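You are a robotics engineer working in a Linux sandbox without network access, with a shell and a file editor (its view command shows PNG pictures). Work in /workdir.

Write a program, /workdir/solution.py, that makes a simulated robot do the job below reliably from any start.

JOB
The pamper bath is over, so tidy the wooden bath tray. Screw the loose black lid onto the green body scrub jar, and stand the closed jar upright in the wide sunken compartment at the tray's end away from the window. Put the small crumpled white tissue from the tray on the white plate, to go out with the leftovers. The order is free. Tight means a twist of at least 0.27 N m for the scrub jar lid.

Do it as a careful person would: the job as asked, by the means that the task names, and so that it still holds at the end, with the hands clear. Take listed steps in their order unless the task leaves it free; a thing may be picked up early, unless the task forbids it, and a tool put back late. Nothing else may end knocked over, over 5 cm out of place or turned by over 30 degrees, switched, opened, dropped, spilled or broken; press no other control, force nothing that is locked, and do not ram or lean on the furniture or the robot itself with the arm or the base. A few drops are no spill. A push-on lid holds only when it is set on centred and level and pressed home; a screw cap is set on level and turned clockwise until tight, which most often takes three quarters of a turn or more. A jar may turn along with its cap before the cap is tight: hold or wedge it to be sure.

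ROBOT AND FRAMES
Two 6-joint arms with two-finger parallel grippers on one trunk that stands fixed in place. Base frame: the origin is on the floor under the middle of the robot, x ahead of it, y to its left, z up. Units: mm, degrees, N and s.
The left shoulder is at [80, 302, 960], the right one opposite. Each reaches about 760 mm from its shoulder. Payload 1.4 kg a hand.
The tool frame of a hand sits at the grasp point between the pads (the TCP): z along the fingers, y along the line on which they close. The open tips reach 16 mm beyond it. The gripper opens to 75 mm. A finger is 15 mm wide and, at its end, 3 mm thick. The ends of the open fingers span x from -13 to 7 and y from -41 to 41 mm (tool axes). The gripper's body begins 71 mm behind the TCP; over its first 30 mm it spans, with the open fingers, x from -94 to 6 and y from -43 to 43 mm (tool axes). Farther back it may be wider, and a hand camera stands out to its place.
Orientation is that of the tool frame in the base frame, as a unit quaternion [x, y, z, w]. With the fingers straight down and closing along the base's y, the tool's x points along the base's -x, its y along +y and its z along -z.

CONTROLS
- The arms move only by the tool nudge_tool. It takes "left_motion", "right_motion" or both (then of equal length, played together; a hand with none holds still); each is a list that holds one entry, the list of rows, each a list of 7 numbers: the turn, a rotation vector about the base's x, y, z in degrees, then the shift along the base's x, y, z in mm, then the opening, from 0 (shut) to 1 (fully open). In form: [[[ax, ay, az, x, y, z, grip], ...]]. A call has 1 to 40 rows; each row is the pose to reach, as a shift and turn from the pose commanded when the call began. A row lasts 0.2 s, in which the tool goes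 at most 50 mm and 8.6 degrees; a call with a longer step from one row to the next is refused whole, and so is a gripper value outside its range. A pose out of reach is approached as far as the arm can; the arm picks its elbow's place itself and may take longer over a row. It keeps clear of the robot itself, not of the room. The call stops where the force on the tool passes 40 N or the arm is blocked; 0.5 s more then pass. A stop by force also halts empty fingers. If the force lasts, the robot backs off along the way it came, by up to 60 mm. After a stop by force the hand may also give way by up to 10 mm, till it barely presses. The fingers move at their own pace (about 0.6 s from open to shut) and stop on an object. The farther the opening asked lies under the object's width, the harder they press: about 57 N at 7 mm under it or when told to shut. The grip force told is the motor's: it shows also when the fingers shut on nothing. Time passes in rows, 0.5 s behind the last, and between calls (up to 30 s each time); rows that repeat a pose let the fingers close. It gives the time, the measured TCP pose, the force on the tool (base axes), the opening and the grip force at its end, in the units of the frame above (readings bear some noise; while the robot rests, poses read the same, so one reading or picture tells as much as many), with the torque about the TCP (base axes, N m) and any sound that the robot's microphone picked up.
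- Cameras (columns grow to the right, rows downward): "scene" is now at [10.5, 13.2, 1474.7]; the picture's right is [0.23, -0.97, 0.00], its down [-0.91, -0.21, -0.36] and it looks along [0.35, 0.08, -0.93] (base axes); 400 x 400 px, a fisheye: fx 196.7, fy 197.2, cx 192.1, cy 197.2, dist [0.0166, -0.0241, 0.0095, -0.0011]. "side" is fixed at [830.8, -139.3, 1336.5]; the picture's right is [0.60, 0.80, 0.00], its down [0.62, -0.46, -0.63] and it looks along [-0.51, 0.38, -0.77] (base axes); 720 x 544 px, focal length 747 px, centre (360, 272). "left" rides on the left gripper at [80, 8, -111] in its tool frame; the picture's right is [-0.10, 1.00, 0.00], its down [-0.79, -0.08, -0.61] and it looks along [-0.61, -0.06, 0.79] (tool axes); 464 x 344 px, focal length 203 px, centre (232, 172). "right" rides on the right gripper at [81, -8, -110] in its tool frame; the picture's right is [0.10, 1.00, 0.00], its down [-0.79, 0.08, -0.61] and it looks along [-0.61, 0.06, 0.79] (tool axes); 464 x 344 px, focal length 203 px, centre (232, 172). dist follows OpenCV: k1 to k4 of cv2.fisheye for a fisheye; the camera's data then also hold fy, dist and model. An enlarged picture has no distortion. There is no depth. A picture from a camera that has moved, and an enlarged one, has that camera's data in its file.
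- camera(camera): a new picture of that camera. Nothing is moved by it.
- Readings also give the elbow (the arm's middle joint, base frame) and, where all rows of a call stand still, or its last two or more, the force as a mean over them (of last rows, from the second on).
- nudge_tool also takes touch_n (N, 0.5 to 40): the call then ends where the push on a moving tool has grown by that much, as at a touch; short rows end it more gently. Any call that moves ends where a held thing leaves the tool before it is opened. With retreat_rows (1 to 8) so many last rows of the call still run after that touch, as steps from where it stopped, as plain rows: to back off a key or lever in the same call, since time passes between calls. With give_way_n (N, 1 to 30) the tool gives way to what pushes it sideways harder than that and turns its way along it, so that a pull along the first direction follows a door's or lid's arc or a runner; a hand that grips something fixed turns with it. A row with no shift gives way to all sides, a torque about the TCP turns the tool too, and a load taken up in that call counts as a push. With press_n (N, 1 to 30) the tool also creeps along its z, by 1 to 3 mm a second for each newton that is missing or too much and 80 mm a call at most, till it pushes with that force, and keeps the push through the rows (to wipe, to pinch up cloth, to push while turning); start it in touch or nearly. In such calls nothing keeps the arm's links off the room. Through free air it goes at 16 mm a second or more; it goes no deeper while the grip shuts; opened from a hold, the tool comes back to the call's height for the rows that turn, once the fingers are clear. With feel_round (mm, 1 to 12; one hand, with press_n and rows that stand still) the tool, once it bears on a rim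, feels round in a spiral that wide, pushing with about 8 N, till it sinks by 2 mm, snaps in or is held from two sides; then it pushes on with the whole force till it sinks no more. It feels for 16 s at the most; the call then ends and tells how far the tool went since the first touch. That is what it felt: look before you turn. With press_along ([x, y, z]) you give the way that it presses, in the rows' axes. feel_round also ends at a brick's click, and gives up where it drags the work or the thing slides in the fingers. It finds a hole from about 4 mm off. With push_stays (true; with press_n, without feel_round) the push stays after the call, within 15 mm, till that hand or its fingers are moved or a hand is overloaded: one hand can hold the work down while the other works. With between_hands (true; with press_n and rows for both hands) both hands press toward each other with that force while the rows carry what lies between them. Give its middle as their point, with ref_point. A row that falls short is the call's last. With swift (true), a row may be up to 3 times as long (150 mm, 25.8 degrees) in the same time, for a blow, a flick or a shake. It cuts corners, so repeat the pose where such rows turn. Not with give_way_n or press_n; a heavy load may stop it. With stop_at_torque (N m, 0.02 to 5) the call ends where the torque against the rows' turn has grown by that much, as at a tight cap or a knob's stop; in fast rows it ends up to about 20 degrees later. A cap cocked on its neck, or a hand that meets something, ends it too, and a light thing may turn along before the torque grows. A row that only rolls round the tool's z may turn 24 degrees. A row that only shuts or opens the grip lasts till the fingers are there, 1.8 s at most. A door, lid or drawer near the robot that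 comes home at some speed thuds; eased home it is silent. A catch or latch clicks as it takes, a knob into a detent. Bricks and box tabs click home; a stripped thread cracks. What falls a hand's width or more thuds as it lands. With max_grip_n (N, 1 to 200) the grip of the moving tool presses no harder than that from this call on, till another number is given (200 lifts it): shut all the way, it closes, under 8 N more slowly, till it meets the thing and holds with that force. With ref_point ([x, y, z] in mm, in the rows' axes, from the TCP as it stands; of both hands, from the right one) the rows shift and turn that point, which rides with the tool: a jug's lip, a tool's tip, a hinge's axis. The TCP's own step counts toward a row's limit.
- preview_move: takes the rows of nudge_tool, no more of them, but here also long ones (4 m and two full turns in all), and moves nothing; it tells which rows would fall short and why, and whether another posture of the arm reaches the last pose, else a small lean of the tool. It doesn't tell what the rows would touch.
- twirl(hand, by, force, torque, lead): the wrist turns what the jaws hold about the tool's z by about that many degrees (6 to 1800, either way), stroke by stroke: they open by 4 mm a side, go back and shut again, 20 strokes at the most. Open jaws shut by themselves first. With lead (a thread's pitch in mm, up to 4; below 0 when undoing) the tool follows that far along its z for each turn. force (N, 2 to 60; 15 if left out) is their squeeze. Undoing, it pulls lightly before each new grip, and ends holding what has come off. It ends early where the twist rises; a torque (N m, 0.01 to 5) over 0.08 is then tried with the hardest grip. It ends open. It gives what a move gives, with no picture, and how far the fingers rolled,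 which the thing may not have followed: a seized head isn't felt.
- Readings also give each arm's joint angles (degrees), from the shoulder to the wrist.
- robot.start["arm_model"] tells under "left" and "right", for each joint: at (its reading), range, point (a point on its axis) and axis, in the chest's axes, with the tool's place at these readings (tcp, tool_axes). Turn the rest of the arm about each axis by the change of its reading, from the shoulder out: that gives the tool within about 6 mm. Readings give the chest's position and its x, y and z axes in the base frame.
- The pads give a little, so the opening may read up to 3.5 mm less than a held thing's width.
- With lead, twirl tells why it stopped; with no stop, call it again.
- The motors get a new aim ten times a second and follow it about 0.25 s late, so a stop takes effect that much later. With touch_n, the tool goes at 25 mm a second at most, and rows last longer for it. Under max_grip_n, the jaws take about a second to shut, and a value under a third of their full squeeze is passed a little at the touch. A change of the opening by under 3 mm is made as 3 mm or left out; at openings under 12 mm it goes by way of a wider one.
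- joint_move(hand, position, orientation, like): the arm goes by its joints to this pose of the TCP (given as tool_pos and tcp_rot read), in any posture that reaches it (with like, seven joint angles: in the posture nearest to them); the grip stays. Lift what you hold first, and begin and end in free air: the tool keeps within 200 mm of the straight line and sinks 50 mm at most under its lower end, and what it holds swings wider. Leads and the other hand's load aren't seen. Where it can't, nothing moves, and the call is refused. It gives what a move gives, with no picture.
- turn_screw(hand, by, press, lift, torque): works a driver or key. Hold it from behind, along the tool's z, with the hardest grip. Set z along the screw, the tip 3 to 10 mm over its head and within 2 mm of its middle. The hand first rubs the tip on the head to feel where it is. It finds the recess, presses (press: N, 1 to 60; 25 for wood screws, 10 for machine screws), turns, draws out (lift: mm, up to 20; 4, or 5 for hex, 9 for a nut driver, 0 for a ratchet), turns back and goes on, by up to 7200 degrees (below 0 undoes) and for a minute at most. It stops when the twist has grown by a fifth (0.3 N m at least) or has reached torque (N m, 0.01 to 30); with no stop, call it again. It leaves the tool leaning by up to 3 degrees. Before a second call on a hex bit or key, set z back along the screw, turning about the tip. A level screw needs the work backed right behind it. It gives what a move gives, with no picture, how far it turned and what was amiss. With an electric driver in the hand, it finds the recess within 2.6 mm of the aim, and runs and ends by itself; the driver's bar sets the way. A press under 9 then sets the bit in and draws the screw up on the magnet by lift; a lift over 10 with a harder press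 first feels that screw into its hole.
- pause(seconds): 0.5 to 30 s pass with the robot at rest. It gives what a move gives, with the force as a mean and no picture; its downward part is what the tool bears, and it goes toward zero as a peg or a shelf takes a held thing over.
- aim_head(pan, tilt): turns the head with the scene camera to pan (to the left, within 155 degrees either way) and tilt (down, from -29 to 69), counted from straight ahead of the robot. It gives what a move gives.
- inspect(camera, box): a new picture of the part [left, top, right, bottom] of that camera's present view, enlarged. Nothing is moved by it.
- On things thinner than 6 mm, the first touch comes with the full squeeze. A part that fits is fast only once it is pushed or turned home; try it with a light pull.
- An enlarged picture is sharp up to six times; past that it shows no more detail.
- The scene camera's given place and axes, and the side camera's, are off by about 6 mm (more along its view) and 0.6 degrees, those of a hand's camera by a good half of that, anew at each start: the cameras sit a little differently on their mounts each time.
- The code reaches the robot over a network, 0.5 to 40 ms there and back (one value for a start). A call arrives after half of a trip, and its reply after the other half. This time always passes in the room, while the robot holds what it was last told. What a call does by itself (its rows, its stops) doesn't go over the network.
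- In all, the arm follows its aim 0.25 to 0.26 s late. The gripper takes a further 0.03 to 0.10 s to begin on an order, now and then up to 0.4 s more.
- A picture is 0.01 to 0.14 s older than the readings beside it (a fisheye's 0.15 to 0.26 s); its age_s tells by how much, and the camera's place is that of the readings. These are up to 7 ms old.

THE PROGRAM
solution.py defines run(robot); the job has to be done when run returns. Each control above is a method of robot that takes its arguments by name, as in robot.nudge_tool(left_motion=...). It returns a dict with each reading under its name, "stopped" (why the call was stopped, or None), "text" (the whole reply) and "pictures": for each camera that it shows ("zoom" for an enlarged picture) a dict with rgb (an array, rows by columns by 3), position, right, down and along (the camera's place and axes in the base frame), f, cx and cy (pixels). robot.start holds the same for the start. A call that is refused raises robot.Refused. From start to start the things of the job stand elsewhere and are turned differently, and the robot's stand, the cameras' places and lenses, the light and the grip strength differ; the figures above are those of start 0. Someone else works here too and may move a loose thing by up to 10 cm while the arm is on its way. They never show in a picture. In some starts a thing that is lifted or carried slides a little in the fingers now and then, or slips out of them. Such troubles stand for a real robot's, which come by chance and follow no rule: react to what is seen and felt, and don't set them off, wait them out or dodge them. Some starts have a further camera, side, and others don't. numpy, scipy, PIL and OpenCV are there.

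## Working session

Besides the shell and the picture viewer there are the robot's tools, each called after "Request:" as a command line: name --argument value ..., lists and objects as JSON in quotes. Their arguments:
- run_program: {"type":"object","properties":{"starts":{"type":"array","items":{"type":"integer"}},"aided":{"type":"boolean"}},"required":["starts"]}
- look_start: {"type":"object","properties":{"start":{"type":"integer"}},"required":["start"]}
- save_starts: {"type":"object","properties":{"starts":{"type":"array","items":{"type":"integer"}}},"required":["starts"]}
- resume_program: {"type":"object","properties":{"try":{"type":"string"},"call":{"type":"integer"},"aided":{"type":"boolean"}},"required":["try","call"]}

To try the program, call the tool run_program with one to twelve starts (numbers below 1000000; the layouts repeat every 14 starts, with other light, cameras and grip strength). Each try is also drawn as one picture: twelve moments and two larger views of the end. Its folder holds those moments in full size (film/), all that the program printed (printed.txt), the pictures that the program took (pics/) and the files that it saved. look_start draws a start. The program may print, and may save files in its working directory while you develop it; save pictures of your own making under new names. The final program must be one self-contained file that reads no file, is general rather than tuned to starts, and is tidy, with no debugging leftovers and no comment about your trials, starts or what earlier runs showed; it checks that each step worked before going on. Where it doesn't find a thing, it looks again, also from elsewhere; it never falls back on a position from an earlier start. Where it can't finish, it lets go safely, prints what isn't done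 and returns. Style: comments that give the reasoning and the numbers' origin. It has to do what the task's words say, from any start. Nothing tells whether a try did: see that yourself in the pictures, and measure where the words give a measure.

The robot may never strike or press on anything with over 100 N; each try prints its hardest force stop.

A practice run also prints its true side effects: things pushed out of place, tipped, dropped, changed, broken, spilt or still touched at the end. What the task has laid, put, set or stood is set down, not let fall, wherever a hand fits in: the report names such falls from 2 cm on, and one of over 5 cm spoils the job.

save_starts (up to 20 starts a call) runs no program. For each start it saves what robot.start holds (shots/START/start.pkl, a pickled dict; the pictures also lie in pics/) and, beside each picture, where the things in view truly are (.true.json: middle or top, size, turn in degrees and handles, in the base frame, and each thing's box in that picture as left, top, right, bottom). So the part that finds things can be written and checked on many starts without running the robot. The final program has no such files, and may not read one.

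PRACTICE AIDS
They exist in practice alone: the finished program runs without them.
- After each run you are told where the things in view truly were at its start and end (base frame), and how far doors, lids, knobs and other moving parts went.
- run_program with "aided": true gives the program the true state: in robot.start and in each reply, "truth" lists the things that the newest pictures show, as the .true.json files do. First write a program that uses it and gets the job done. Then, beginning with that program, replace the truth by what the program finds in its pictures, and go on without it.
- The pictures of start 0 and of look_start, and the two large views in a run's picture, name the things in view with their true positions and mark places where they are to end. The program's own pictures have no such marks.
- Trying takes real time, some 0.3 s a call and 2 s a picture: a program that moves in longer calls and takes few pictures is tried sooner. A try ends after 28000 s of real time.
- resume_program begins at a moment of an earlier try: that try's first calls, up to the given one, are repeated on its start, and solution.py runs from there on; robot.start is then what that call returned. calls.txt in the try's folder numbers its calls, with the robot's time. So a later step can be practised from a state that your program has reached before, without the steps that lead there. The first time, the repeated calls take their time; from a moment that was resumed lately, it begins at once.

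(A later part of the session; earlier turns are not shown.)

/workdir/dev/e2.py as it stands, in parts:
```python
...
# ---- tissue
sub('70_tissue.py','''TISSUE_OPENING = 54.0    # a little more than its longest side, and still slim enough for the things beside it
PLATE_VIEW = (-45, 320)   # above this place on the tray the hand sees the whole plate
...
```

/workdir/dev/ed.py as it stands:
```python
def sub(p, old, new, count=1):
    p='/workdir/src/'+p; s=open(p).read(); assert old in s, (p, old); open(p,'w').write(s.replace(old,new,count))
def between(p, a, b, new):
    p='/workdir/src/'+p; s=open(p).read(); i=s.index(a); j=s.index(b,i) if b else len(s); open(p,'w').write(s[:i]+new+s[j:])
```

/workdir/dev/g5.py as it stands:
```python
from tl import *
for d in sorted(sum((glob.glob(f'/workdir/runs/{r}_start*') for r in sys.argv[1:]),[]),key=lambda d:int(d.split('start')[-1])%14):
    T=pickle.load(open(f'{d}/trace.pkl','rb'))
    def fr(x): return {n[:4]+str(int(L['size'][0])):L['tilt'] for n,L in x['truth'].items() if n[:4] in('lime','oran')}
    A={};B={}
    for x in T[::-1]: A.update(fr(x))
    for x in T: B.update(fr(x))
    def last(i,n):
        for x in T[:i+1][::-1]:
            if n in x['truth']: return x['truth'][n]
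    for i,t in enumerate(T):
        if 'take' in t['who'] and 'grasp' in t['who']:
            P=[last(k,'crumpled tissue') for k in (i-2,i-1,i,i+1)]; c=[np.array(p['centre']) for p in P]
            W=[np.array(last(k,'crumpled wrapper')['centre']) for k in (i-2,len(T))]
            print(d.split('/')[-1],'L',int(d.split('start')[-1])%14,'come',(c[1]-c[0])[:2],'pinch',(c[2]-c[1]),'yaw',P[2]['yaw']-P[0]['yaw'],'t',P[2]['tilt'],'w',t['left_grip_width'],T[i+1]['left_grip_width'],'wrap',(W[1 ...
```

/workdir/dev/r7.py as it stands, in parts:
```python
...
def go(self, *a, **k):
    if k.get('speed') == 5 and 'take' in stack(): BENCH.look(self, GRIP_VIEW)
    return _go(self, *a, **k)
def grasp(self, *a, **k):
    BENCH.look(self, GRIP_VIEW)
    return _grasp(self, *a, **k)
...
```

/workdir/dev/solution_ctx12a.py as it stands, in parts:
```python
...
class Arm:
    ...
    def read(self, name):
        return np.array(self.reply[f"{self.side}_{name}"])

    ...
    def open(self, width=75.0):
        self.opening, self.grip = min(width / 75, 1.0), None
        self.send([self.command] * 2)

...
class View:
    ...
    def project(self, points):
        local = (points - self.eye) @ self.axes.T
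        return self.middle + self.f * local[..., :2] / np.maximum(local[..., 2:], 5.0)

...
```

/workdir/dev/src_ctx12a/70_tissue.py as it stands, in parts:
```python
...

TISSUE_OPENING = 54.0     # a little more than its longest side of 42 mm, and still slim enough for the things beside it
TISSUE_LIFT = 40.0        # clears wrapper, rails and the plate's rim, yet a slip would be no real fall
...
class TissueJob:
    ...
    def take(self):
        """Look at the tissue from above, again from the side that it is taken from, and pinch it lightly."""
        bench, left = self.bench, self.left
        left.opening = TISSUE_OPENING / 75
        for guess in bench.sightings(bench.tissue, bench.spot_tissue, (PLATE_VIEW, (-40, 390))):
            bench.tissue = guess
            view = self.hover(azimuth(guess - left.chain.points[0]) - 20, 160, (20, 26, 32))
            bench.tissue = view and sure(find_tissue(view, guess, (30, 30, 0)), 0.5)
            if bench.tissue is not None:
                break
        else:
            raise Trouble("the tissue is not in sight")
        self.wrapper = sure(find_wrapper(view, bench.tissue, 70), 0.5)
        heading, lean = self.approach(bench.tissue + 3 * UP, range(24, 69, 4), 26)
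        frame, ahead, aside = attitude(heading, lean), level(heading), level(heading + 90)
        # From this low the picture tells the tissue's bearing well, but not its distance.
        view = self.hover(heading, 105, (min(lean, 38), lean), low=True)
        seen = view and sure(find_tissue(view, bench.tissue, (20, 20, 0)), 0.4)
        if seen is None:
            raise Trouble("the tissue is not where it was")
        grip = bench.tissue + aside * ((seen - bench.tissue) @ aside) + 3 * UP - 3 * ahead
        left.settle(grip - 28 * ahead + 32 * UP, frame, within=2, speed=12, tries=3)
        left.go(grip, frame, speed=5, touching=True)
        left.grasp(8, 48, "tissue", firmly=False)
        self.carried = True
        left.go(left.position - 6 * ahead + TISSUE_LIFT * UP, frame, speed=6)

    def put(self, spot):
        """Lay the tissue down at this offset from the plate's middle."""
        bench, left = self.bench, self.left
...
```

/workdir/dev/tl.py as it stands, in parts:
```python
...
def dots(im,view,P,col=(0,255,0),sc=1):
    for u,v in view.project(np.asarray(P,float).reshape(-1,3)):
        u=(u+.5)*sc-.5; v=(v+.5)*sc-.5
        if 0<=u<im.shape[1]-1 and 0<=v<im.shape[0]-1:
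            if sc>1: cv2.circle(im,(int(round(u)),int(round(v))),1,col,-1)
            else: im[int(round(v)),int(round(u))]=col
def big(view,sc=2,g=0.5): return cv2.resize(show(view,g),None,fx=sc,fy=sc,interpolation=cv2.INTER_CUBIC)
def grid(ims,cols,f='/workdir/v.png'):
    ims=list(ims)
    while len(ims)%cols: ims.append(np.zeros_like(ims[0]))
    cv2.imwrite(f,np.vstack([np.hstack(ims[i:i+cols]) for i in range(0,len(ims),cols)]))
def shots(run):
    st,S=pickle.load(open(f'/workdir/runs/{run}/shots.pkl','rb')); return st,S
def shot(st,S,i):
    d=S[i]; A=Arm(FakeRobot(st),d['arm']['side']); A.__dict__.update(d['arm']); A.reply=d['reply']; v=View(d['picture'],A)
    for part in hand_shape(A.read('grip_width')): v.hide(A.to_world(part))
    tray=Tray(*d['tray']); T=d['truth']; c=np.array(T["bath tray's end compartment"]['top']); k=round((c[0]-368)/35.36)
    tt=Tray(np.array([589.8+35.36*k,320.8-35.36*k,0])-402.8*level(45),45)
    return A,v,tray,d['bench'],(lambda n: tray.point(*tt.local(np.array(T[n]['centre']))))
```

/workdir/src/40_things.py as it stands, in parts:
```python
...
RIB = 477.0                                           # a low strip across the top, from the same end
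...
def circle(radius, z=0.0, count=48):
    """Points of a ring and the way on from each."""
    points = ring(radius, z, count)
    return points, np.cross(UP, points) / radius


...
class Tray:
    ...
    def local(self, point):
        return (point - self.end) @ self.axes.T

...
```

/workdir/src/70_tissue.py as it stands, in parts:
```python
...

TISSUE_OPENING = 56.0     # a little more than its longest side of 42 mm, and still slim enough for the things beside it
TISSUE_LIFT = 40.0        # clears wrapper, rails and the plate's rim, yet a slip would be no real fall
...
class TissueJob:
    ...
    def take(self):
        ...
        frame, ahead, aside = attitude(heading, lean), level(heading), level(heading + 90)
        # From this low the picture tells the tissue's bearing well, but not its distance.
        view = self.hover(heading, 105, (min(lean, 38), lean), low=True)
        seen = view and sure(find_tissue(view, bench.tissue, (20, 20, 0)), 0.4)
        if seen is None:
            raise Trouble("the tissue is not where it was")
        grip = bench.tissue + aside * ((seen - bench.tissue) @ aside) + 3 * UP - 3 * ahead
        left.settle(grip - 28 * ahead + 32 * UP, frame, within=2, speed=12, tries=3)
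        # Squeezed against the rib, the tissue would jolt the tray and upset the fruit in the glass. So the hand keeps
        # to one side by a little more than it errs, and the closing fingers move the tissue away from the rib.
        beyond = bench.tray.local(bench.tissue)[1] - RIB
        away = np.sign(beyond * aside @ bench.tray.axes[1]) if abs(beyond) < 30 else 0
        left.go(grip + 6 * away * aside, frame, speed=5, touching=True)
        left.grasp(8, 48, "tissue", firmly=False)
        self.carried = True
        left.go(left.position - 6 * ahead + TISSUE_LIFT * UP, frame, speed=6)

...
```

Request:
run_program --starts '[81,82,80,77]' --aided true

```text
start 81: the program ran to its end; ended at 36 s after 24 calls; force stops 0; side effects: tissue is still touched; picture: runs/089_start81/film.png
truly, at the start (base frame, mm): body scrub jar middle [417.0, 174.0, 629.0], turned 61.0 degrees; bath tray's end compartment top [403.0, 64.0, 570.0], turned -45.0 degrees; crumpled tissue middle [629.0, 400.0, 604.0], turned -15.0 degrees; snack plate middle [608.0, 238.0, 598.0], turned -45.0 degrees; scrub jar lid middle [516.0, 106.0, 595.0], turned -45.0 degrees; orange slice middle [686.0, 369.0, 733.0], turned -52.0 degrees; crumpled wrapper middle [595.0, 364.0, 599.0], turned -35.0 degrees; wine glass middle [697.0, 381.0, 697.0], turned -45.0 degrees; lime slice middle [698.0, 381.0, 721.0], turned -50.0 degrees; orange slice middle [708.0, 390.0, 722.0], turned -44.0 degrees; chocolate bar middle [656.0, 271.0, 604.0], turned -56.0 degrees; bath tray middle [625.0, 286.0, 580.0], turned -45.0 degrees; cheese slice middle [642.0, 200.0, 606.0], turned -33.0 degrees; cheese slice middle [640.0, 201.0, 602.0], turned -38.0 degrees
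truly, at the end (base frame, mm): body scrub jar middle [417.0, 174.0, 629.0], turned 61.0 degrees; bath tray's end compartment top [403.0, 64.0, 570.0], turned -45.0 degrees; crumpled tissue middle [623.0, 398.0, 642.0], turned -14.0 degrees; snack plate middle [608.0, 238.0, 598.0], turned -45.0 degrees; crumpled wrapper middle [595.0, 364.0, 599.0], turned -35.0 degrees; lime slice middle [698.0, 381.0, 721.0], turned -50.0 degrees; wine glass middle [697.0, 381.0, 697.0], turned -45.0 degrees; orange slice middle [686.0, 369.0, 733.0], turned -52.0 degrees; bath tray middle [625.0, 286.0, 580.0], turned -45.0 degrees; orange slice middle [708.0, 390.0, 722.0], turned -44.0 degrees; chocolate bar middle [656.0, 271.0, 604.0], turned -56.0 degrees; soap bar middle [787.0, 362.0, 610.0], turned -48.0 degrees; soap dish middle [787.0, 362.0, 593.0], turned -48.0 degrees; rolled flannel middle [809.0, 447.0, 612.0], its own corners [[745.0, 489.0, 623.0], [762.0, 499.0, 617.0], [784.0, 516.0, 590.0], [770.0, 508.0, 590.0]], 15% lying open; cheese slice middle [640.0, 201.0, 602.0], turned -38.0 degrees; cheese slice middle [642.0, 200.0, 606.0], turned -33.0 degrees
truly, parts that move: wire book rest turns from 0 (shut) to 35 (open) degrees: -0 at the start, -0 to -0 on the way, -0 at the end

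start 82: the program ran to its end; ended at 39 s after 25 calls; force stops 0; side effects: tissue is still touched; picture: runs/089_start82/film.png
truly, at the start (base frame, mm): body scrub jar middle [438.0, 154.0, 629.0], turned -137.0 degrees; bath tray's end compartment top [403.0, 64.0, 570.0], turned -45.0 degrees; crumpled tissue middle [629.0, 400.0, 604.0], turned -15.0 degrees; snack plate middle [608.0, 238.0, 598.0], turned -45.0 degrees; orange slice middle [686.0, 369.0, 733.0], turned -51.0 degrees; crumpled wrapper middle [595.0, 364.0, 599.0], turned -35.0 degrees; wine glass middle [697.0, 381.0, 697.0], turned -45.0 degrees; lime slice middle [698.0, 381.0, 721.0], turned -50.0 degrees; orange slice middle [708.0, 390.0, 722.0], turned -44.0 degrees; scrub jar lid middle [516.0, 106.0, 595.0], turned -45.0 degrees; chocolate bar middle [656.0, 271.0, 604.0], turned -56.0 degrees; bath tray middle [625.0, 286.0, 580.0], turned -45.0 degrees; cheese slice middle [642.0, 200.0, 606.0], turned -33.0 degrees; cheese slice middle [640.0, 201.0, 602.0], turned -38.0 degrees
truly, at the end (base frame, mm): body scrub jar middle [438.0, 154.0, 629.0], turned -137.0 degrees; bath tray's end compartment top [403.0, 64.0, 570.0], turned -45.0 degrees; crumpled tissue middle [626.0, 401.0, 645.0], turned -7.0 degrees; snack plate middle [608.0, 238.0, 598.0], turned -45.0 degrees; crumpled wrapper middle [595.0, 364.0, 599.0], turned -35.0 degrees; lime slice middle [698.0, 381.0, 721.0], turned -50.0 degrees; wine glass middle [697.0, 381.0, 697.0], turned -45.0 degrees; orange slice middle [686.0, 369.0, 733.0], turned -51.0 degrees; orange slice middle [708.0, 390.0, 722.0], turned -44.0 degrees; bath tray middle [625.0, 286.0, 580.0], turned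 -45.0 degrees; chocolate bar middle [656.0, 271.0, 604.0], turned -56.0 degrees; soap bar middle [787.0, 362.0, 610.0], turned -48.0 degrees; soap dish middle [787.0, 362.0, 593.0], turned -48.0 degrees; rolled flannel middle [809.0, 447.0, 612.0], its own corners [[745.0, 489.0, 623.0], [762.0, 499.0, 617.0], [784.0, 516.0, 590.0], [770.0, 508.0, 590.0]], 15% lying open; cheese slice middle [640.0, 201.0, 602.0], turned -38.0 degrees; cheese slice middle [642.0, 200.0, 606.0], turned -33.0 degrees
truly, parts that move: wire book rest turns from 0 (shut) to 35 (open) degrees: -0 at the start, -0 to -0 on the way, -0 at the end

start 80: the program ran to its end; ended at 38 s after 25 calls; force stops 0; side effects: tissue is still touched; picture: runs/089_start80/film.png
truly, at the start (base frame, mm): body scrub jar middle [468.0, 123.0, 629.0], turned -49.0 degrees; bath tray's end compartment top [438.0, 28.0, 570.0], turned -45.0 degrees; crumpled tissue middle [665.0, 365.0, 604.0], turned -15.0 degrees; snack plate middle [643.0, 202.0, 598.0], turned -45.0 degrees; scrub jar lid middle [552.0, 71.0, 595.0], turned -45.0 degrees; crumpled wrapper middle [631.0, 328.0, 599.0], turned -35.0 degrees; orange slice middle [722.0, 334.0, 733.0], turned -52.0 degrees; cheese slice middle [677.0, 165.0, 606.0], turned -33.0 degrees; cheese slice middle [675.0, 165.0, 602.0], turned -38.0 degrees; wine glass middle [733.0, 345.0, 697.0], turned -45.0 degrees; lime slice middle [733.0, 346.0, 721.0], turned -50.0 degrees; chocolate bar middle [691.0, 235.0, 604.0], turned -56.0 degrees
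truly, at the end (base frame, mm): body scrub jar middle [468.0, 123.0, 629.0], turned -49.0 degrees; bath tray's end compartment top [438.0, 28.0, 570.0], turned -45.0 degrees; crumpled tissue middle [658.0, 374.0, 643.0], turned -13.0 degrees; snack plate middle [643.0, 202.0, 598.0], turned -45.0 degrees; crumpled wrapper middle [631.0, 328.0, 599.0], turned -35.0 degrees; lime slice middle [733.0, 346.0, 721.0], turned -50.0 degrees; wine glass middle [733.0, 345.0, 697.0], turned -45.0 degrees; orange slice middle [722.0, 334.0, 733.0], turned -52.0 degrees; bath tray middle [660.0, 250.0, 580.0], turned -45.0 degrees; chocolate bar middle [691.0, 235.0, 604.0], turned -56.0 degrees; soap bar middle [822.0, 326.0, 610.0], turned -48.0 degrees; soap dish middle [822.0, 326.0, 593.0], turned -48.0 degrees; rolled flannel middle [844.0, 412.0, 612.0], its own corners [[780.0, 453.0, 623.0], [797.0, 464.0, 617.0], [819.0, 480.0, 590.0], [806.0, 472.0, 590.0]], 15% lying open; cheese slice middle [675.0, 165.0, 602.0], turned -38.0 degrees; cheese slice middle [677.0, 165.0, 606.0], turned -33.0 degrees; rolled hand towel middle [891.0, 485.0, 663.0], its own corners [[838.0, 579.0, 611.0], [850.0, 559.0, 612.0], [836.0, 522.0, 590.0], [837.0, 517.0, 589.0]], 7% lying open
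truly, parts that move: wire book rest turns from 0 (shut) to 35 (open) degrees: -0 at the start, -0 to -0 on the way, -0 at the end

start 77: the program ran to its end; ended at 37 s after 25 calls; force stops 0; side effects: tissue is still touched; picture: runs/089_start77/film.png
truly, at the start (base frame, mm): body scrub jar middle [402.0, 207.0, 629.0], turned -143.0 degrees; bath tray's end compartment top [368.0, 99.0, 570.0], turned -45.0 degrees; crumpled tissue middle [594.0, 436.0, 604.0], turned -15.0 degrees; snack plate middle [573.0, 273.0, 598.0], turned -45.0 degrees; crumpled wrapper middle [560.0, 399.0, 599.0], turned -35.0 degrees; orange slice middle [651.0, 404.0, 733.0], turned -52.0 degrees; scrub jar lid middle [481.0, 141.0, 595.0], turned -45.0 degrees; wine glass middle [662.0, 416.0, 697.0], turned -45.0 degrees; lime slice middle [662.0, 416.0, 721.0], turned -50.0 degrees; orange slice middle [672.0, 426.0, 722.0], turned -44.0 degrees; chocolate bar middle [621.0, 306.0, 604.0], turned -56.0 degrees; cheese slice middle [606.0, 235.0, 606.0], turned -33.0 degrees; cheese slice middle [605.0, 236.0, 602.0], turned -38.0 degrees; bath tray middle [590.0, 321.0, 580.0], turned -45.0 degrees; soap bar middle [752.0, 397.0, 610.0], turned -48.0 degrees
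truly, at the end (base frame, mm): body scrub jar middle [402.0, 207.0, 629.0], turned -143.0 degrees; bath tray's end compartment top [368.0, 99.0, 570.0], turned -45.0 degrees; crumpled tissue middle [588.0, 436.0, 643.0], turned -13.0 degrees; snack plate middle [573.0, 273.0, 598.0], turned -45.0 degrees; crumpled wrapper middle [560.0, 399.0, 599.0], turned -35.0 degrees; lime slice middle [662.0, 416.0, 721.0], turned -50.0 degrees; wine glass middle [662.0, 416.0, 697.0], turned -45.0 degrees; orange slice middle [651.0, 404.0, 733.0], turned -52.0 degrees; orange slice middle [672.0, 426.0, 722.0], turned -44.0 degrees; bath tray middle [590.0, 321.0, 580.0], turned -45.0 degrees; chocolate bar middle [621.0, 306.0, 604.0], turned -56.0 degrees; soap bar middle [752.0, 397.0, 610.0], turned -48.0 degrees; soap dish middle [752.0, 397.0, 593.0], turned -48.0 degrees; rolled flannel middle [774.0, 482.0, 612.0], its own corners [[710.0, 524.0, 623.0], [727.0, 534.0, 617.0], [748.0, 551.0, 590.0], [735.0, 543.0, 590.0]], 15% lying open; cheese slice middle [605.0, 236.0, 602.0], turned -38.0 degrees; cheese slice middle [606.0, 235.0, 606.0], turned -33.0 degrees
truly, parts that move: wire book rest turns from 0 (shut) to 35 (open) degrees: -0 at the start, -0 to -0 on the way, -0 at the end
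```

```bash
cd /workdir/dev && python3 g5.py 089; cat > g7.py <<'EOF'
from tl import *
tiles=[]
for d in sorted(glob.glob('/workdir/runs/089_start*')):
    st,S=shots(d.split('/')[-1])
    for i in (len(S)-2,len(S)-1):
        A,v,T,b,tr=shot(st,S,i); im=big(v,0.7,0.7); dots(im,v,tr('crumpled tissue'),(0,0,255),0.7); 
        p=(v.project(A.position)+.5)*.7; cv2.circle(im,(int(p[0]),int(p[1])),3,(0,255,0),1); tiles.append(im)
grid(tiles,4)
EOF
python3 g7.py
```

```text
089_start77 L 7 come [0. 0.] pinch [0. 1. 0.] yaw 2.0 t 0 w 25.8 22.5 wrap [0. 0.] fruit 0
089_start80 L 10 come [0. 0.] pinch [-1.  7.  0.] yaw 2.0 t 0 w 25.6 25.6 wrap [0. 0.] fruit 0
089_start81 L 11 come [0. 0.] pinch [ 0. -1.  0.] yaw 1.0 t 0 w 25.6 25.6 wrap [0. 0.] fruit 0
089_start82 L 12 come [0. 0.] pinch [2. 3. 0.] yaw 8.0 t 2 w 23.2 23.2 wrap [0. 0.] fruit 0
```

View /workdir/v.png

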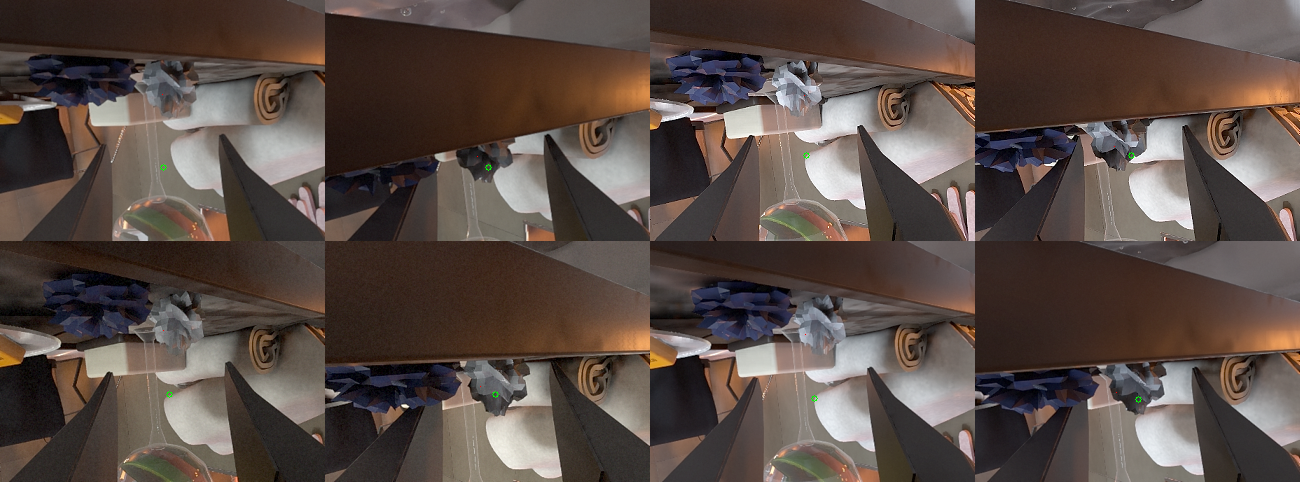

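```bash
cd /workdir/dev && python3 - <<'EOF'
from ed import *
sub('70_tissue.py', "TISSUE_OPENING = 56.0 ", "TISSUE_OPENING = 54.0 ")
between('70_tissue.py', "        # Squeezed against the rib", '        left.grasp(8, 48', """        left.go(grip, frame, speed=5, touching=True)
        # Squeezed against the rib, the tissue would jolt the tray and upset the fruit in the glass. So the hand steps
        # aside by more than its sideways error of up to 8 mm, and the closing fingers move the tissue off the rib.
        beyond = bench.tray.local(bench.tissue)[1] - RIB
        if abs(beyond) < 30:
            left.go(grip + 11 * np.sign(beyond * aside @ bench.tray.axes[1]) * aside, frame, speed=3, touching=True)
""")
s=open('g5.py').read().replace("(i-2,i-1,i,i+1)","(i-3,i-1,i,i+1)").replace("(i-2,len(T))","(i-3,len(T))"); open('g5.py','w').write(s)
EOF
cd .. && sed -n 92,112p src/70_tissue.py && ./build r6
```

```text
        frame, ahead, aside = attitude(heading, lean), level(heading), level(heading + 90)
        # From this low the picture tells the tissue's bearing well, but not its distance.
        view = self.hover(heading, 105, (min(lean, 38), lean), low=True)
        seen = view and sure(find_tissue(view, bench.tissue, (20, 20, 0)), 0.4)
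        if seen is None:
            raise Trouble("the tissue is not where it was")
        grip = bench.tissue + aside * ((seen - bench.tissue) @ aside) + 3 * UP - 3 * ahead
        left.settle(grip - 28 * ahead + 32 * UP, frame, within=2, speed=12, tries=3)
        left.go(grip, frame, speed=5, touching=True)
        # Squeezed against the rib, the tissue would jolt the tray and upset the fruit in the glass. So the hand steps
        # aside by more than its sideways error of up to 8 mm, and the closing fingers move the tissue off the rib.
        beyond = bench.tray.local(bench.tissue)[1] - RIB
        if abs(beyond) < 30:
            left.go(grip + 11 * np.sign(beyond * aside @ bench.tray.axes[1]) * aside, frame, speed=3, touching=True)
        left.grasp(8, 48, "tissue", firmly=False)
        self.carried = True
        left.go(left.position - 6 * ahead + TISSUE_LIFT * UP, frame, speed=6)

    def put(self, spot):
        """Lay the tissue down at this offset from the plate's middle."""
        bench, left = self.bench, self.left
1808 solution.py
```

Request:
run_program --starts '[95,96,94,91,84,97,87]' --aided true

```text
start 95: the program ran to its end; ended at 64 s after 34 calls; force stops 0; side effects: none; picture: runs/090_start95/film.png
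truly, at the start (base frame, mm): body scrub jar middle [417.0, 174.0, 629.0], turned 61.0 degrees; bath tray's end compartment top [403.0, 64.0, 570.0], turned -45.0 degrees; crumpled tissue middle [629.0, 400.0, 604.0], turned -15.0 degrees; snack plate middle [608.0, 238.0, 598.0], turned -45.0 degrees; crumpled wrapper middle [595.0, 364.0, 599.0], turned -35.0 degrees; scrub jar lid middle [516.0, 106.0, 595.0], turned -45.0 degrees; orange slice middle [686.0, 369.0, 733.0], turned -52.0 degrees; wine glass middle [697.0, 381.0, 697.0], turned -45.0 degrees; lime slice middle [698.0, 381.0, 721.0], turned -50.0 degrees; orange slice middle [708.0, 390.0, 722.0], turned -44.0 degrees; chocolate bar middle [656.0, 271.0, 604.0], turned -56.0 degrees; bath tray middle [625.0, 286.0, 580.0], turned -45.0 degrees; cheese slice middle [642.0, 200.0, 606.0], turned -33.0 degrees; cheese slice middle [640.0, 201.0, 602.0], turned -38.0 degrees
truly, at the end (base frame, mm): body scrub jar middle [417.0, 174.0, 629.0], turned 61.0 degrees; bath tray's end compartment top [403.0, 64.0, 570.0], turned -45.0 degrees; crumpled tissue middle [596.0, 251.0, 609.0], turned -21.0 degrees; snack plate middle [608.0, 238.0, 598.0], turned -45.0 degrees
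truly, parts that move: wire book rest turns from 0 (shut) to 35 (open) degrees: -0 at the start, -0 to -0 on the way, -0 at the end

start 96: the program ran to its end; ended at 66 s after 35 calls; force stops 0; side effects: none; picture: runs/090_start96/film.png
truly, at the start (base frame, mm): body scrub jar middle [438.0, 153.0, 629.0], turned -137.0 degrees; bath tray's end compartment top [403.0, 64.0, 570.0], turned -45.0 degrees; crumpled tissue middle [629.0, 400.0, 604.0], turned -15.0 degrees; snack plate middle [608.0, 238.0, 598.0], turned -45.0 degrees; scrub jar lid middle [516.0, 106.0, 595.0], turned -45.0 degrees; orange slice middle [687.0, 369.0, 733.0], turned -52.0 degrees; crumpled wrapper middle [595.0, 363.0, 599.0], turned -35.0 degrees; wine glass middle [697.0, 380.0, 697.0], turned -45.0 degrees; lime slice middle [698.0, 381.0, 721.0], turned -50.0 degrees; orange slice middle [708.0, 390.0, 722.0], turned -44.0 degrees; chocolate bar middle [656.0, 270.0, 604.0], turned -56.0 degrees; cheese slice middle [642.0, 200.0, 606.0], turned -33.0 degrees; cheese slice middle [640.0, 201.0, 602.0], turned -38.0 degrees; bath tray middle [625.0, 286.0, 580.0], turned -45.0 degrees
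truly, at the end (base frame, mm): body scrub jar middle [438.0, 153.0, 629.0], turned -137.0 degrees; bath tray's end compartment top [403.0, 64.0, 570.0], turned -45.0 degrees; crumpled tissue middle [605.0, 234.0, 609.0], turned -16.0 degrees; snack plate middle [608.0, 238.0, 598.0], turned -45.0 degrees
truly, parts that move: wire book rest turns from 0 (shut) to 35 (open) degrees: -0 at the start, -0 to -0 on the way, -0 at the end

start 94: the program ran to its end; ended at 68 s after 37 calls; force stops 0; side effects: none; picture: runs/090_start94/film.png
truly, at the start (base frame, mm): body scrub jar middle [468.0, 123.0, 629.0], turned -49.0 degrees; bath tray's end compartment top [438.0, 28.0, 570.0], turned -45.0 degrees; crumpled tissue middle [665.0, 365.0, 604.0], turned -15.0 degrees; snack plate middle [643.0, 203.0, 598.0], turned -45.0 degrees; scrub jar lid middle [552.0, 71.0, 595.0], turned -45.0 degrees; crumpled wrapper middle [631.0, 328.0, 599.0], turned -35.0 degrees; orange slice middle [722.0, 334.0, 733.0], turned -51.0 degrees; wine glass middle [732.0, 345.0, 697.0], turned -45.0 degrees; lime slice middle [733.0, 346.0, 721.0], turned -50.0 degrees; cheese slice middle [677.0, 165.0, 606.0], turned -33.0 degrees; cheese slice middle [675.0, 166.0, 602.0], turned -38.0 degrees; orange slice middle [743.0, 355.0, 722.0], turned -44.0 degrees; chocolate bar middle [691.0, 235.0, 604.0], turned -56.0 degrees; bath tray middle [660.0, 251.0, 580.0], turned -45.0 degrees
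truly, at the end (base frame, mm): body scrub jar middle [468.0, 123.0, 629.0], turned -49.0 degrees; bath tray's end compartment top [438.0, 28.0, 570.0], turned -45.0 degrees; crumpled tissue middle [630.0, 216.0, 609.0], turned -7.0 degrees; snack plate middle [643.0, 203.0, 598.0], turned -45.0 degrees
truly, parts that move: wire book rest turns from 0 (shut) to 35 (open) degrees: -0 at the start, -0 to -0 on the way, -0 at the end

start 91: the program ran to its end; ended at 61 s after 34 calls; force stops 0; side effects: none; picture: runs/090_start91/film.png
truly, at the start (base frame, mm): body scrub jar middle [402.0, 207.0, 629.0], turned -143.0 degrees; bath tray's end compartment top [368.0, 99.0, 570.0], turned -45.0 degrees; crumpled tissue middle [594.0, 436.0, 604.0], turned -15.0 degrees; snack plate middle [573.0, 273.0, 598.0], turned -45.0 degrees; scrub jar lid middle [481.0, 142.0, 595.0], turned -45.0 degrees; orange slice middle [651.0, 405.0, 733.0], turned -51.0 degrees; crumpled wrapper middle [560.0, 399.0, 599.0], turned -35.0 degrees; wine glass middle [662.0, 416.0, 697.0], turned -45.0 degrees; lime slice middle [662.0, 417.0, 721.0], turned -50.0 degrees; orange slice middle [672.0, 426.0, 722.0], turned -44.0 degrees; cheese slice middle [606.0, 235.0, 606.0], turned -33.0 degrees; cheese slice middle [605.0, 236.0, 602.0], turned -38.0 degrees; chocolate bar middle [621.0, 306.0, 604.0], turned -56.0 degrees; bath tray middle [590.0, 321.0, 580.0], turned -45.0 degrees
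truly, at the end (base frame, mm): body scrub jar middle [402.0, 207.0, 629.0], turned -143.0 degrees; bath tray's end compartment top [368.0, 99.0, 570.0], turned -45.0 degrees; crumpled tissue middle [553.0, 289.0, 609.0], turned 0.0 degrees; snack plate middle [573.0, 273.0, 598.0], turned -45.0 degrees; crumpled wrapper middle [560.0, 399.0, 599.0], turned -35.0 degrees; orange slice middle [651.0, 405.0, 733.0], turned -51.0 degrees; wine glass middle [662.0, 416.0, 697.0], turned -45.0 degrees; lime slice middle [662.0, 417.0, 721.0], turned -50.0 degrees; orange slice middle [672.0, 426.0, 722.0], turned -44.0 degrees
truly, parts that move: wire book rest turns from 0 (shut) to 35 (open) degrees: -0 at the start, -0 to -0 on the way, -0 at the end

start 84: the program ran to its end; ended at 74 s after 42 calls; force stops 0; side effects: none; picture: runs/090_start84/film.png
truly, at the start (base frame, mm): body scrub jar middle [399.0, 214.0, 629.0], turned -152.0 degrees; bath tray's end compartment top [368.0, 99.0, 570.0], turned -45.0 degrees; crumpled tissue middle [594.0, 436.0, 604.0], turned -15.0 degrees; snack plate middle [573.0, 273.0, 598.0], turned -45.0 degrees; scrub jar lid middle [481.0, 141.0, 595.0], turned -45.0 degrees; orange slice middle [651.0, 404.0, 733.0], turned -52.0 degrees; crumpled wrapper middle [560.0, 399.0, 599.0], turned -35.0 degrees; wine glass middle [662.0, 416.0, 697.0], turned -45.0 degrees; lime slice middle [662.0, 416.0, 721.0], turned -50.0 degrees; orange slice middle [672.0, 426.0, 722.0], turned -44.0 degrees; cheese slice middle [606.0, 235.0, 606.0], turned -33.0 degrees; chocolate bar middle [621.0, 306.0, 604.0], turned -56.0 degrees; cheese slice middle [605.0, 236.0, 602.0], turned -38.0 degrees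; bath tray middle [590.0, 321.0, 580.0], turned -45.0 degrees
truly, at the end (base frame, mm): body scrub jar middle [399.0, 214.0, 629.0], turned -152.0 degrees; bath tray's end compartment top [368.0, 99.0, 570.0], turned -45.0 degrees; crumpled tissue middle [557.0, 274.0, 609.0], turned 2.0 degrees; snack plate middle [573.0, 273.0, 598.0], turned -45.0 degrees; crumpled wrapper middle [560.0, 399.0, 599.0], turned -35.0 degrees; orange slice middle [651.0, 404.0, 733.0], turned -52.0 degrees; wine glass middle [662.0, 416.0, 697.0], turned -45.0 degrees; lime slice middle [662.0, 416.0, 721.0], turned -50.0 degrees
truly, parts that move: wire book rest turns from 0 (shut) to 35 (open) degrees: -0 at the start, -0 to -0 on the way, -0 at the end

start 97: the program ran to its end; ended at 65 s after 36 calls; force stops 0; side effects: none; picture: runs/090_start97/film.png
truly, at the start (base frame, mm): body scrub jar middle [391.0, 205.0, 629.0], turned 22.0 degrees; bath tray's end compartment top [368.0, 99.0, 570.0], turned -45.0 degrees; crumpled tissue middle [594.0, 436.0, 604.0], turned -15.0 degrees; snack plate middle [573.0, 273.0, 598.0], turned -45.0 degrees; scrub jar lid middle [481.0, 142.0, 595.0], turned -45.0 degrees; crumpled wrapper middle [560.0, 399.0, 599.0], turned -35.0 degrees; orange slice middle [651.0, 405.0, 733.0], turned -51.0 degrees; wine glass middle [662.0, 416.0, 697.0], turned -45.0 degrees; lime slice middle [662.0, 417.0, 721.0], turned -50.0 degrees; cheese slice middle [606.0, 235.0, 606.0], turned -33.0 degrees; cheese slice middle [605.0, 236.0, 602.0], turned -38.0 degrees; orange slice middle [672.0, 426.0, 722.0], turned -44.0 degrees; chocolate bar middle [621.0, 306.0, 604.0], turned -56.0 degrees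; bath tray middle [590.0, 321.0, 580.0], turned -45.0 degrees
truly, at the end (base frame, mm): body scrub jar middle [391.0, 205.0, 629.0], turned 22.0 degrees; bath tray's end compartment top [368.0, 99.0, 570.0], turned -45.0 degrees; crumpled tissue middle [552.0, 290.0, 609.0], turned 1.0 degrees; snack plate middle [573.0, 273.0, 598.0], turned -45.0 degrees; crumpled wrapper middle [560.0, 399.0, 599.0], turned -35.0 degrees; orange slice middle [651.0, 405.0, 733.0], turned -51.0 degrees; wine glass middle [662.0, 416.0, 697.0], turned -45.0 degrees; lime slice middle [662.0, 417.0, 721.0], turned -50.0 degrees; orange slice middle [672.0, 426.0, 722.0], turned -44.0 degrees
truly, parts that move: wire book rest turns from 0 (shut) to 35 (open) degrees: -0 at the start, -0 to -0 on the way, -0 at the end

start 87: the program ran to its end; ended at 70 s after 38 calls; force stops 0; side effects: none; picture: runs/090_start87/film.png
truly, at the start (base frame, mm): body scrub jar middle [448.0, 166.0, 629.0], turned -51.0 degrees; bath tray's end compartment top [403.0, 64.0, 570.0], turned -45.0 degrees; crumpled tissue middle [629.0, 400.0, 604.0], turned -15.0 degrees; snack plate middle [608.0, 238.0, 598.0], turned -45.0 degrees; scrub jar lid middle [516.0, 106.0, 595.0], turned -45.0 degrees; crumpled wrapper middle [595.0, 363.0, 599.0], turned -35.0 degrees; orange slice middle [687.0, 369.0, 733.0], turned -52.0 degrees; wine glass middle [697.0, 380.0, 697.0], turned -45.0 degrees; lime slice middle [698.0, 381.0, 721.0], turned -50.0 degrees; cheese slice middle [642.0, 200.0, 606.0], turned -33.0 degrees; cheese slice middle [640.0, 201.0, 602.0], turned -38.0 degrees; chocolate bar middle [656.0, 270.0, 604.0], turned -56.0 degrees
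truly, at the end (base frame, mm): body scrub jar middle [448.0, 166.0, 629.0], turned -51.0 degrees; bath tray's end compartment top [403.0, 64.0, 570.0], turned -45.0 degrees; crumpled tissue middle [595.0, 243.0, 609.0], turned -5.0 degrees; snack plate middle [608.0, 238.0, 598.0], turned -45.0 degrees
truly, parts that move: wire book rest turns from 0 (shut) to 35 (open) degrees: -0 at the start, -0 to -0 on the way, -0 at the end
```

```bash
cd /workdir/dev && python3 g5.py 090; grep -l Trouble ../runs/090*/printed.txt
```

```text
090_start84 L 0 come [0. 0.] pinch [-1.  6.  0.] yaw 1.0 t 1 w 26.1 26.1 wrap [0. 0.] fruit 0
090_start87 L 3 come [0. 0.] pinch [0. 2. 0.] yaw 1.0 t 0 w 26.9 25.0 wrap [0. 1.] fruit 0
090_start91 L 7 come [0. 0.] pinch [-1.  5.  0.] yaw 4.0 t 0 w 25.9 25.9 wrap [0. 0.] fruit 0
090_start94 L 10 come [0. 0.] pinch [-1. 10.  0.] yaw 12.0 t 3 w 24.3 22.7 wrap [0. 0.] fruit 0
090_start95 L 11 come [0. 0.] pinch [0. 6. 0.] yaw 2.0 t 0 w 25.9 26.1 wrap [0. 0.] fruit 0
090_start96 L 12 come [0. 0.] pinch [4. 6. 2.] yaw 3.0 t 5 w 24.5 24.3 wrap [0. 0.] fruit 0
090_start97 L 13 come [0. 0.] pinch [-1.  8.  0.] yaw 3.0 t 0 w 25.2 25.2 wrap [0. 0.] fruit 0
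../runs/090_start84/printed.txt
```

```bash
cd /workdir; grep -B12 -A8 Trouble runs/090_start84/printed.txt; ls; ls src dev | head -120
```

```text
Trouble: the left camera does not make out its fingertips.
     find_lid [ 48.3 196.8 602. ] 0.83
     find_tissue [-78.3 480.5 604. ] 0.80
Done: closing the scrub jar and standing it in the end compartment.
     find_plate [ 19.8 355.3 604.8] 0.92
     find_lid [ 48.5 196.  602. ] 0.84
     find_tissue [-79.5 480.  604. ] 0.81
  [0] c16 overlook L [  8.1 188.3 768.8] h-45 w75.1 | jar [-59.4 192.4 629. ] t0 lid [ 50.2 198.7 595. ] t0
     corr [ 0.9 -2.9  0.8] [ -1.2 -12.2   4. ] m0.94
__pycache__
build
dev
m_scene.png
mk
mont.py
pics
runs
shots
solution.py
src
start0
tools_truth.py
v.png
v2.png
dev:
a1.py
a2.py
a3.py
a4.py
a5.py
a6.py
a7.py
a8.py
an.py
arm2.py
b1.py
b2.py
b3.py
b4.py
b5.py
b6.py
b7.py
b8.py
b9.py
ba.pkl
ba2.pkl
c1.py
c2.py
c3.py
d1.py
d2.py
d3.py
d4.py
d5.py
d6.py
dbg.py
e1.py
e10.py
e11.py
e12.py
e13.py
e14.py
e15.py
e16.py
e17.py
e18.py
e2.py
e3.py
e4.py
e5.py
e6.py
e7.py
e8.py
e9.py
e_a.py
e_b.py
e_c.py
ed.py
err.pkl
ev.py
f1.py
f2.py
f3.py
f4.py
f5.py
g1.py
g2.py
g3.py
g4.py
g5.py
g6.py
g7.py
jarshots.pkl
labelshots.pkl
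lib.py
r1.py
r2.py
r3.py
r4.py
r5.py
r6.py
r7.py
reg.pkl
shape.py
sm.py
solution_ctx11a.py
solution_ctx12a.py
src_ctx10a
src_ctx10b
src_ctx11a
src_ctx12a
src_ctx5
src_ctx9a
sv.py
t1.py
t10.py
t11.py
t2.py
t3.py
t4.py
t5.py
t6.py
t7.py
t8.py
t9.py
tl.py
u1.py
u2.py
u3.py
u4.py
u5.py
v1.py
v2.py
w1.py
w2.py
w3.py
w4.py
w5.py
x1.py
x10.py
x2.py
x3.py
x4.py
x5.py
```

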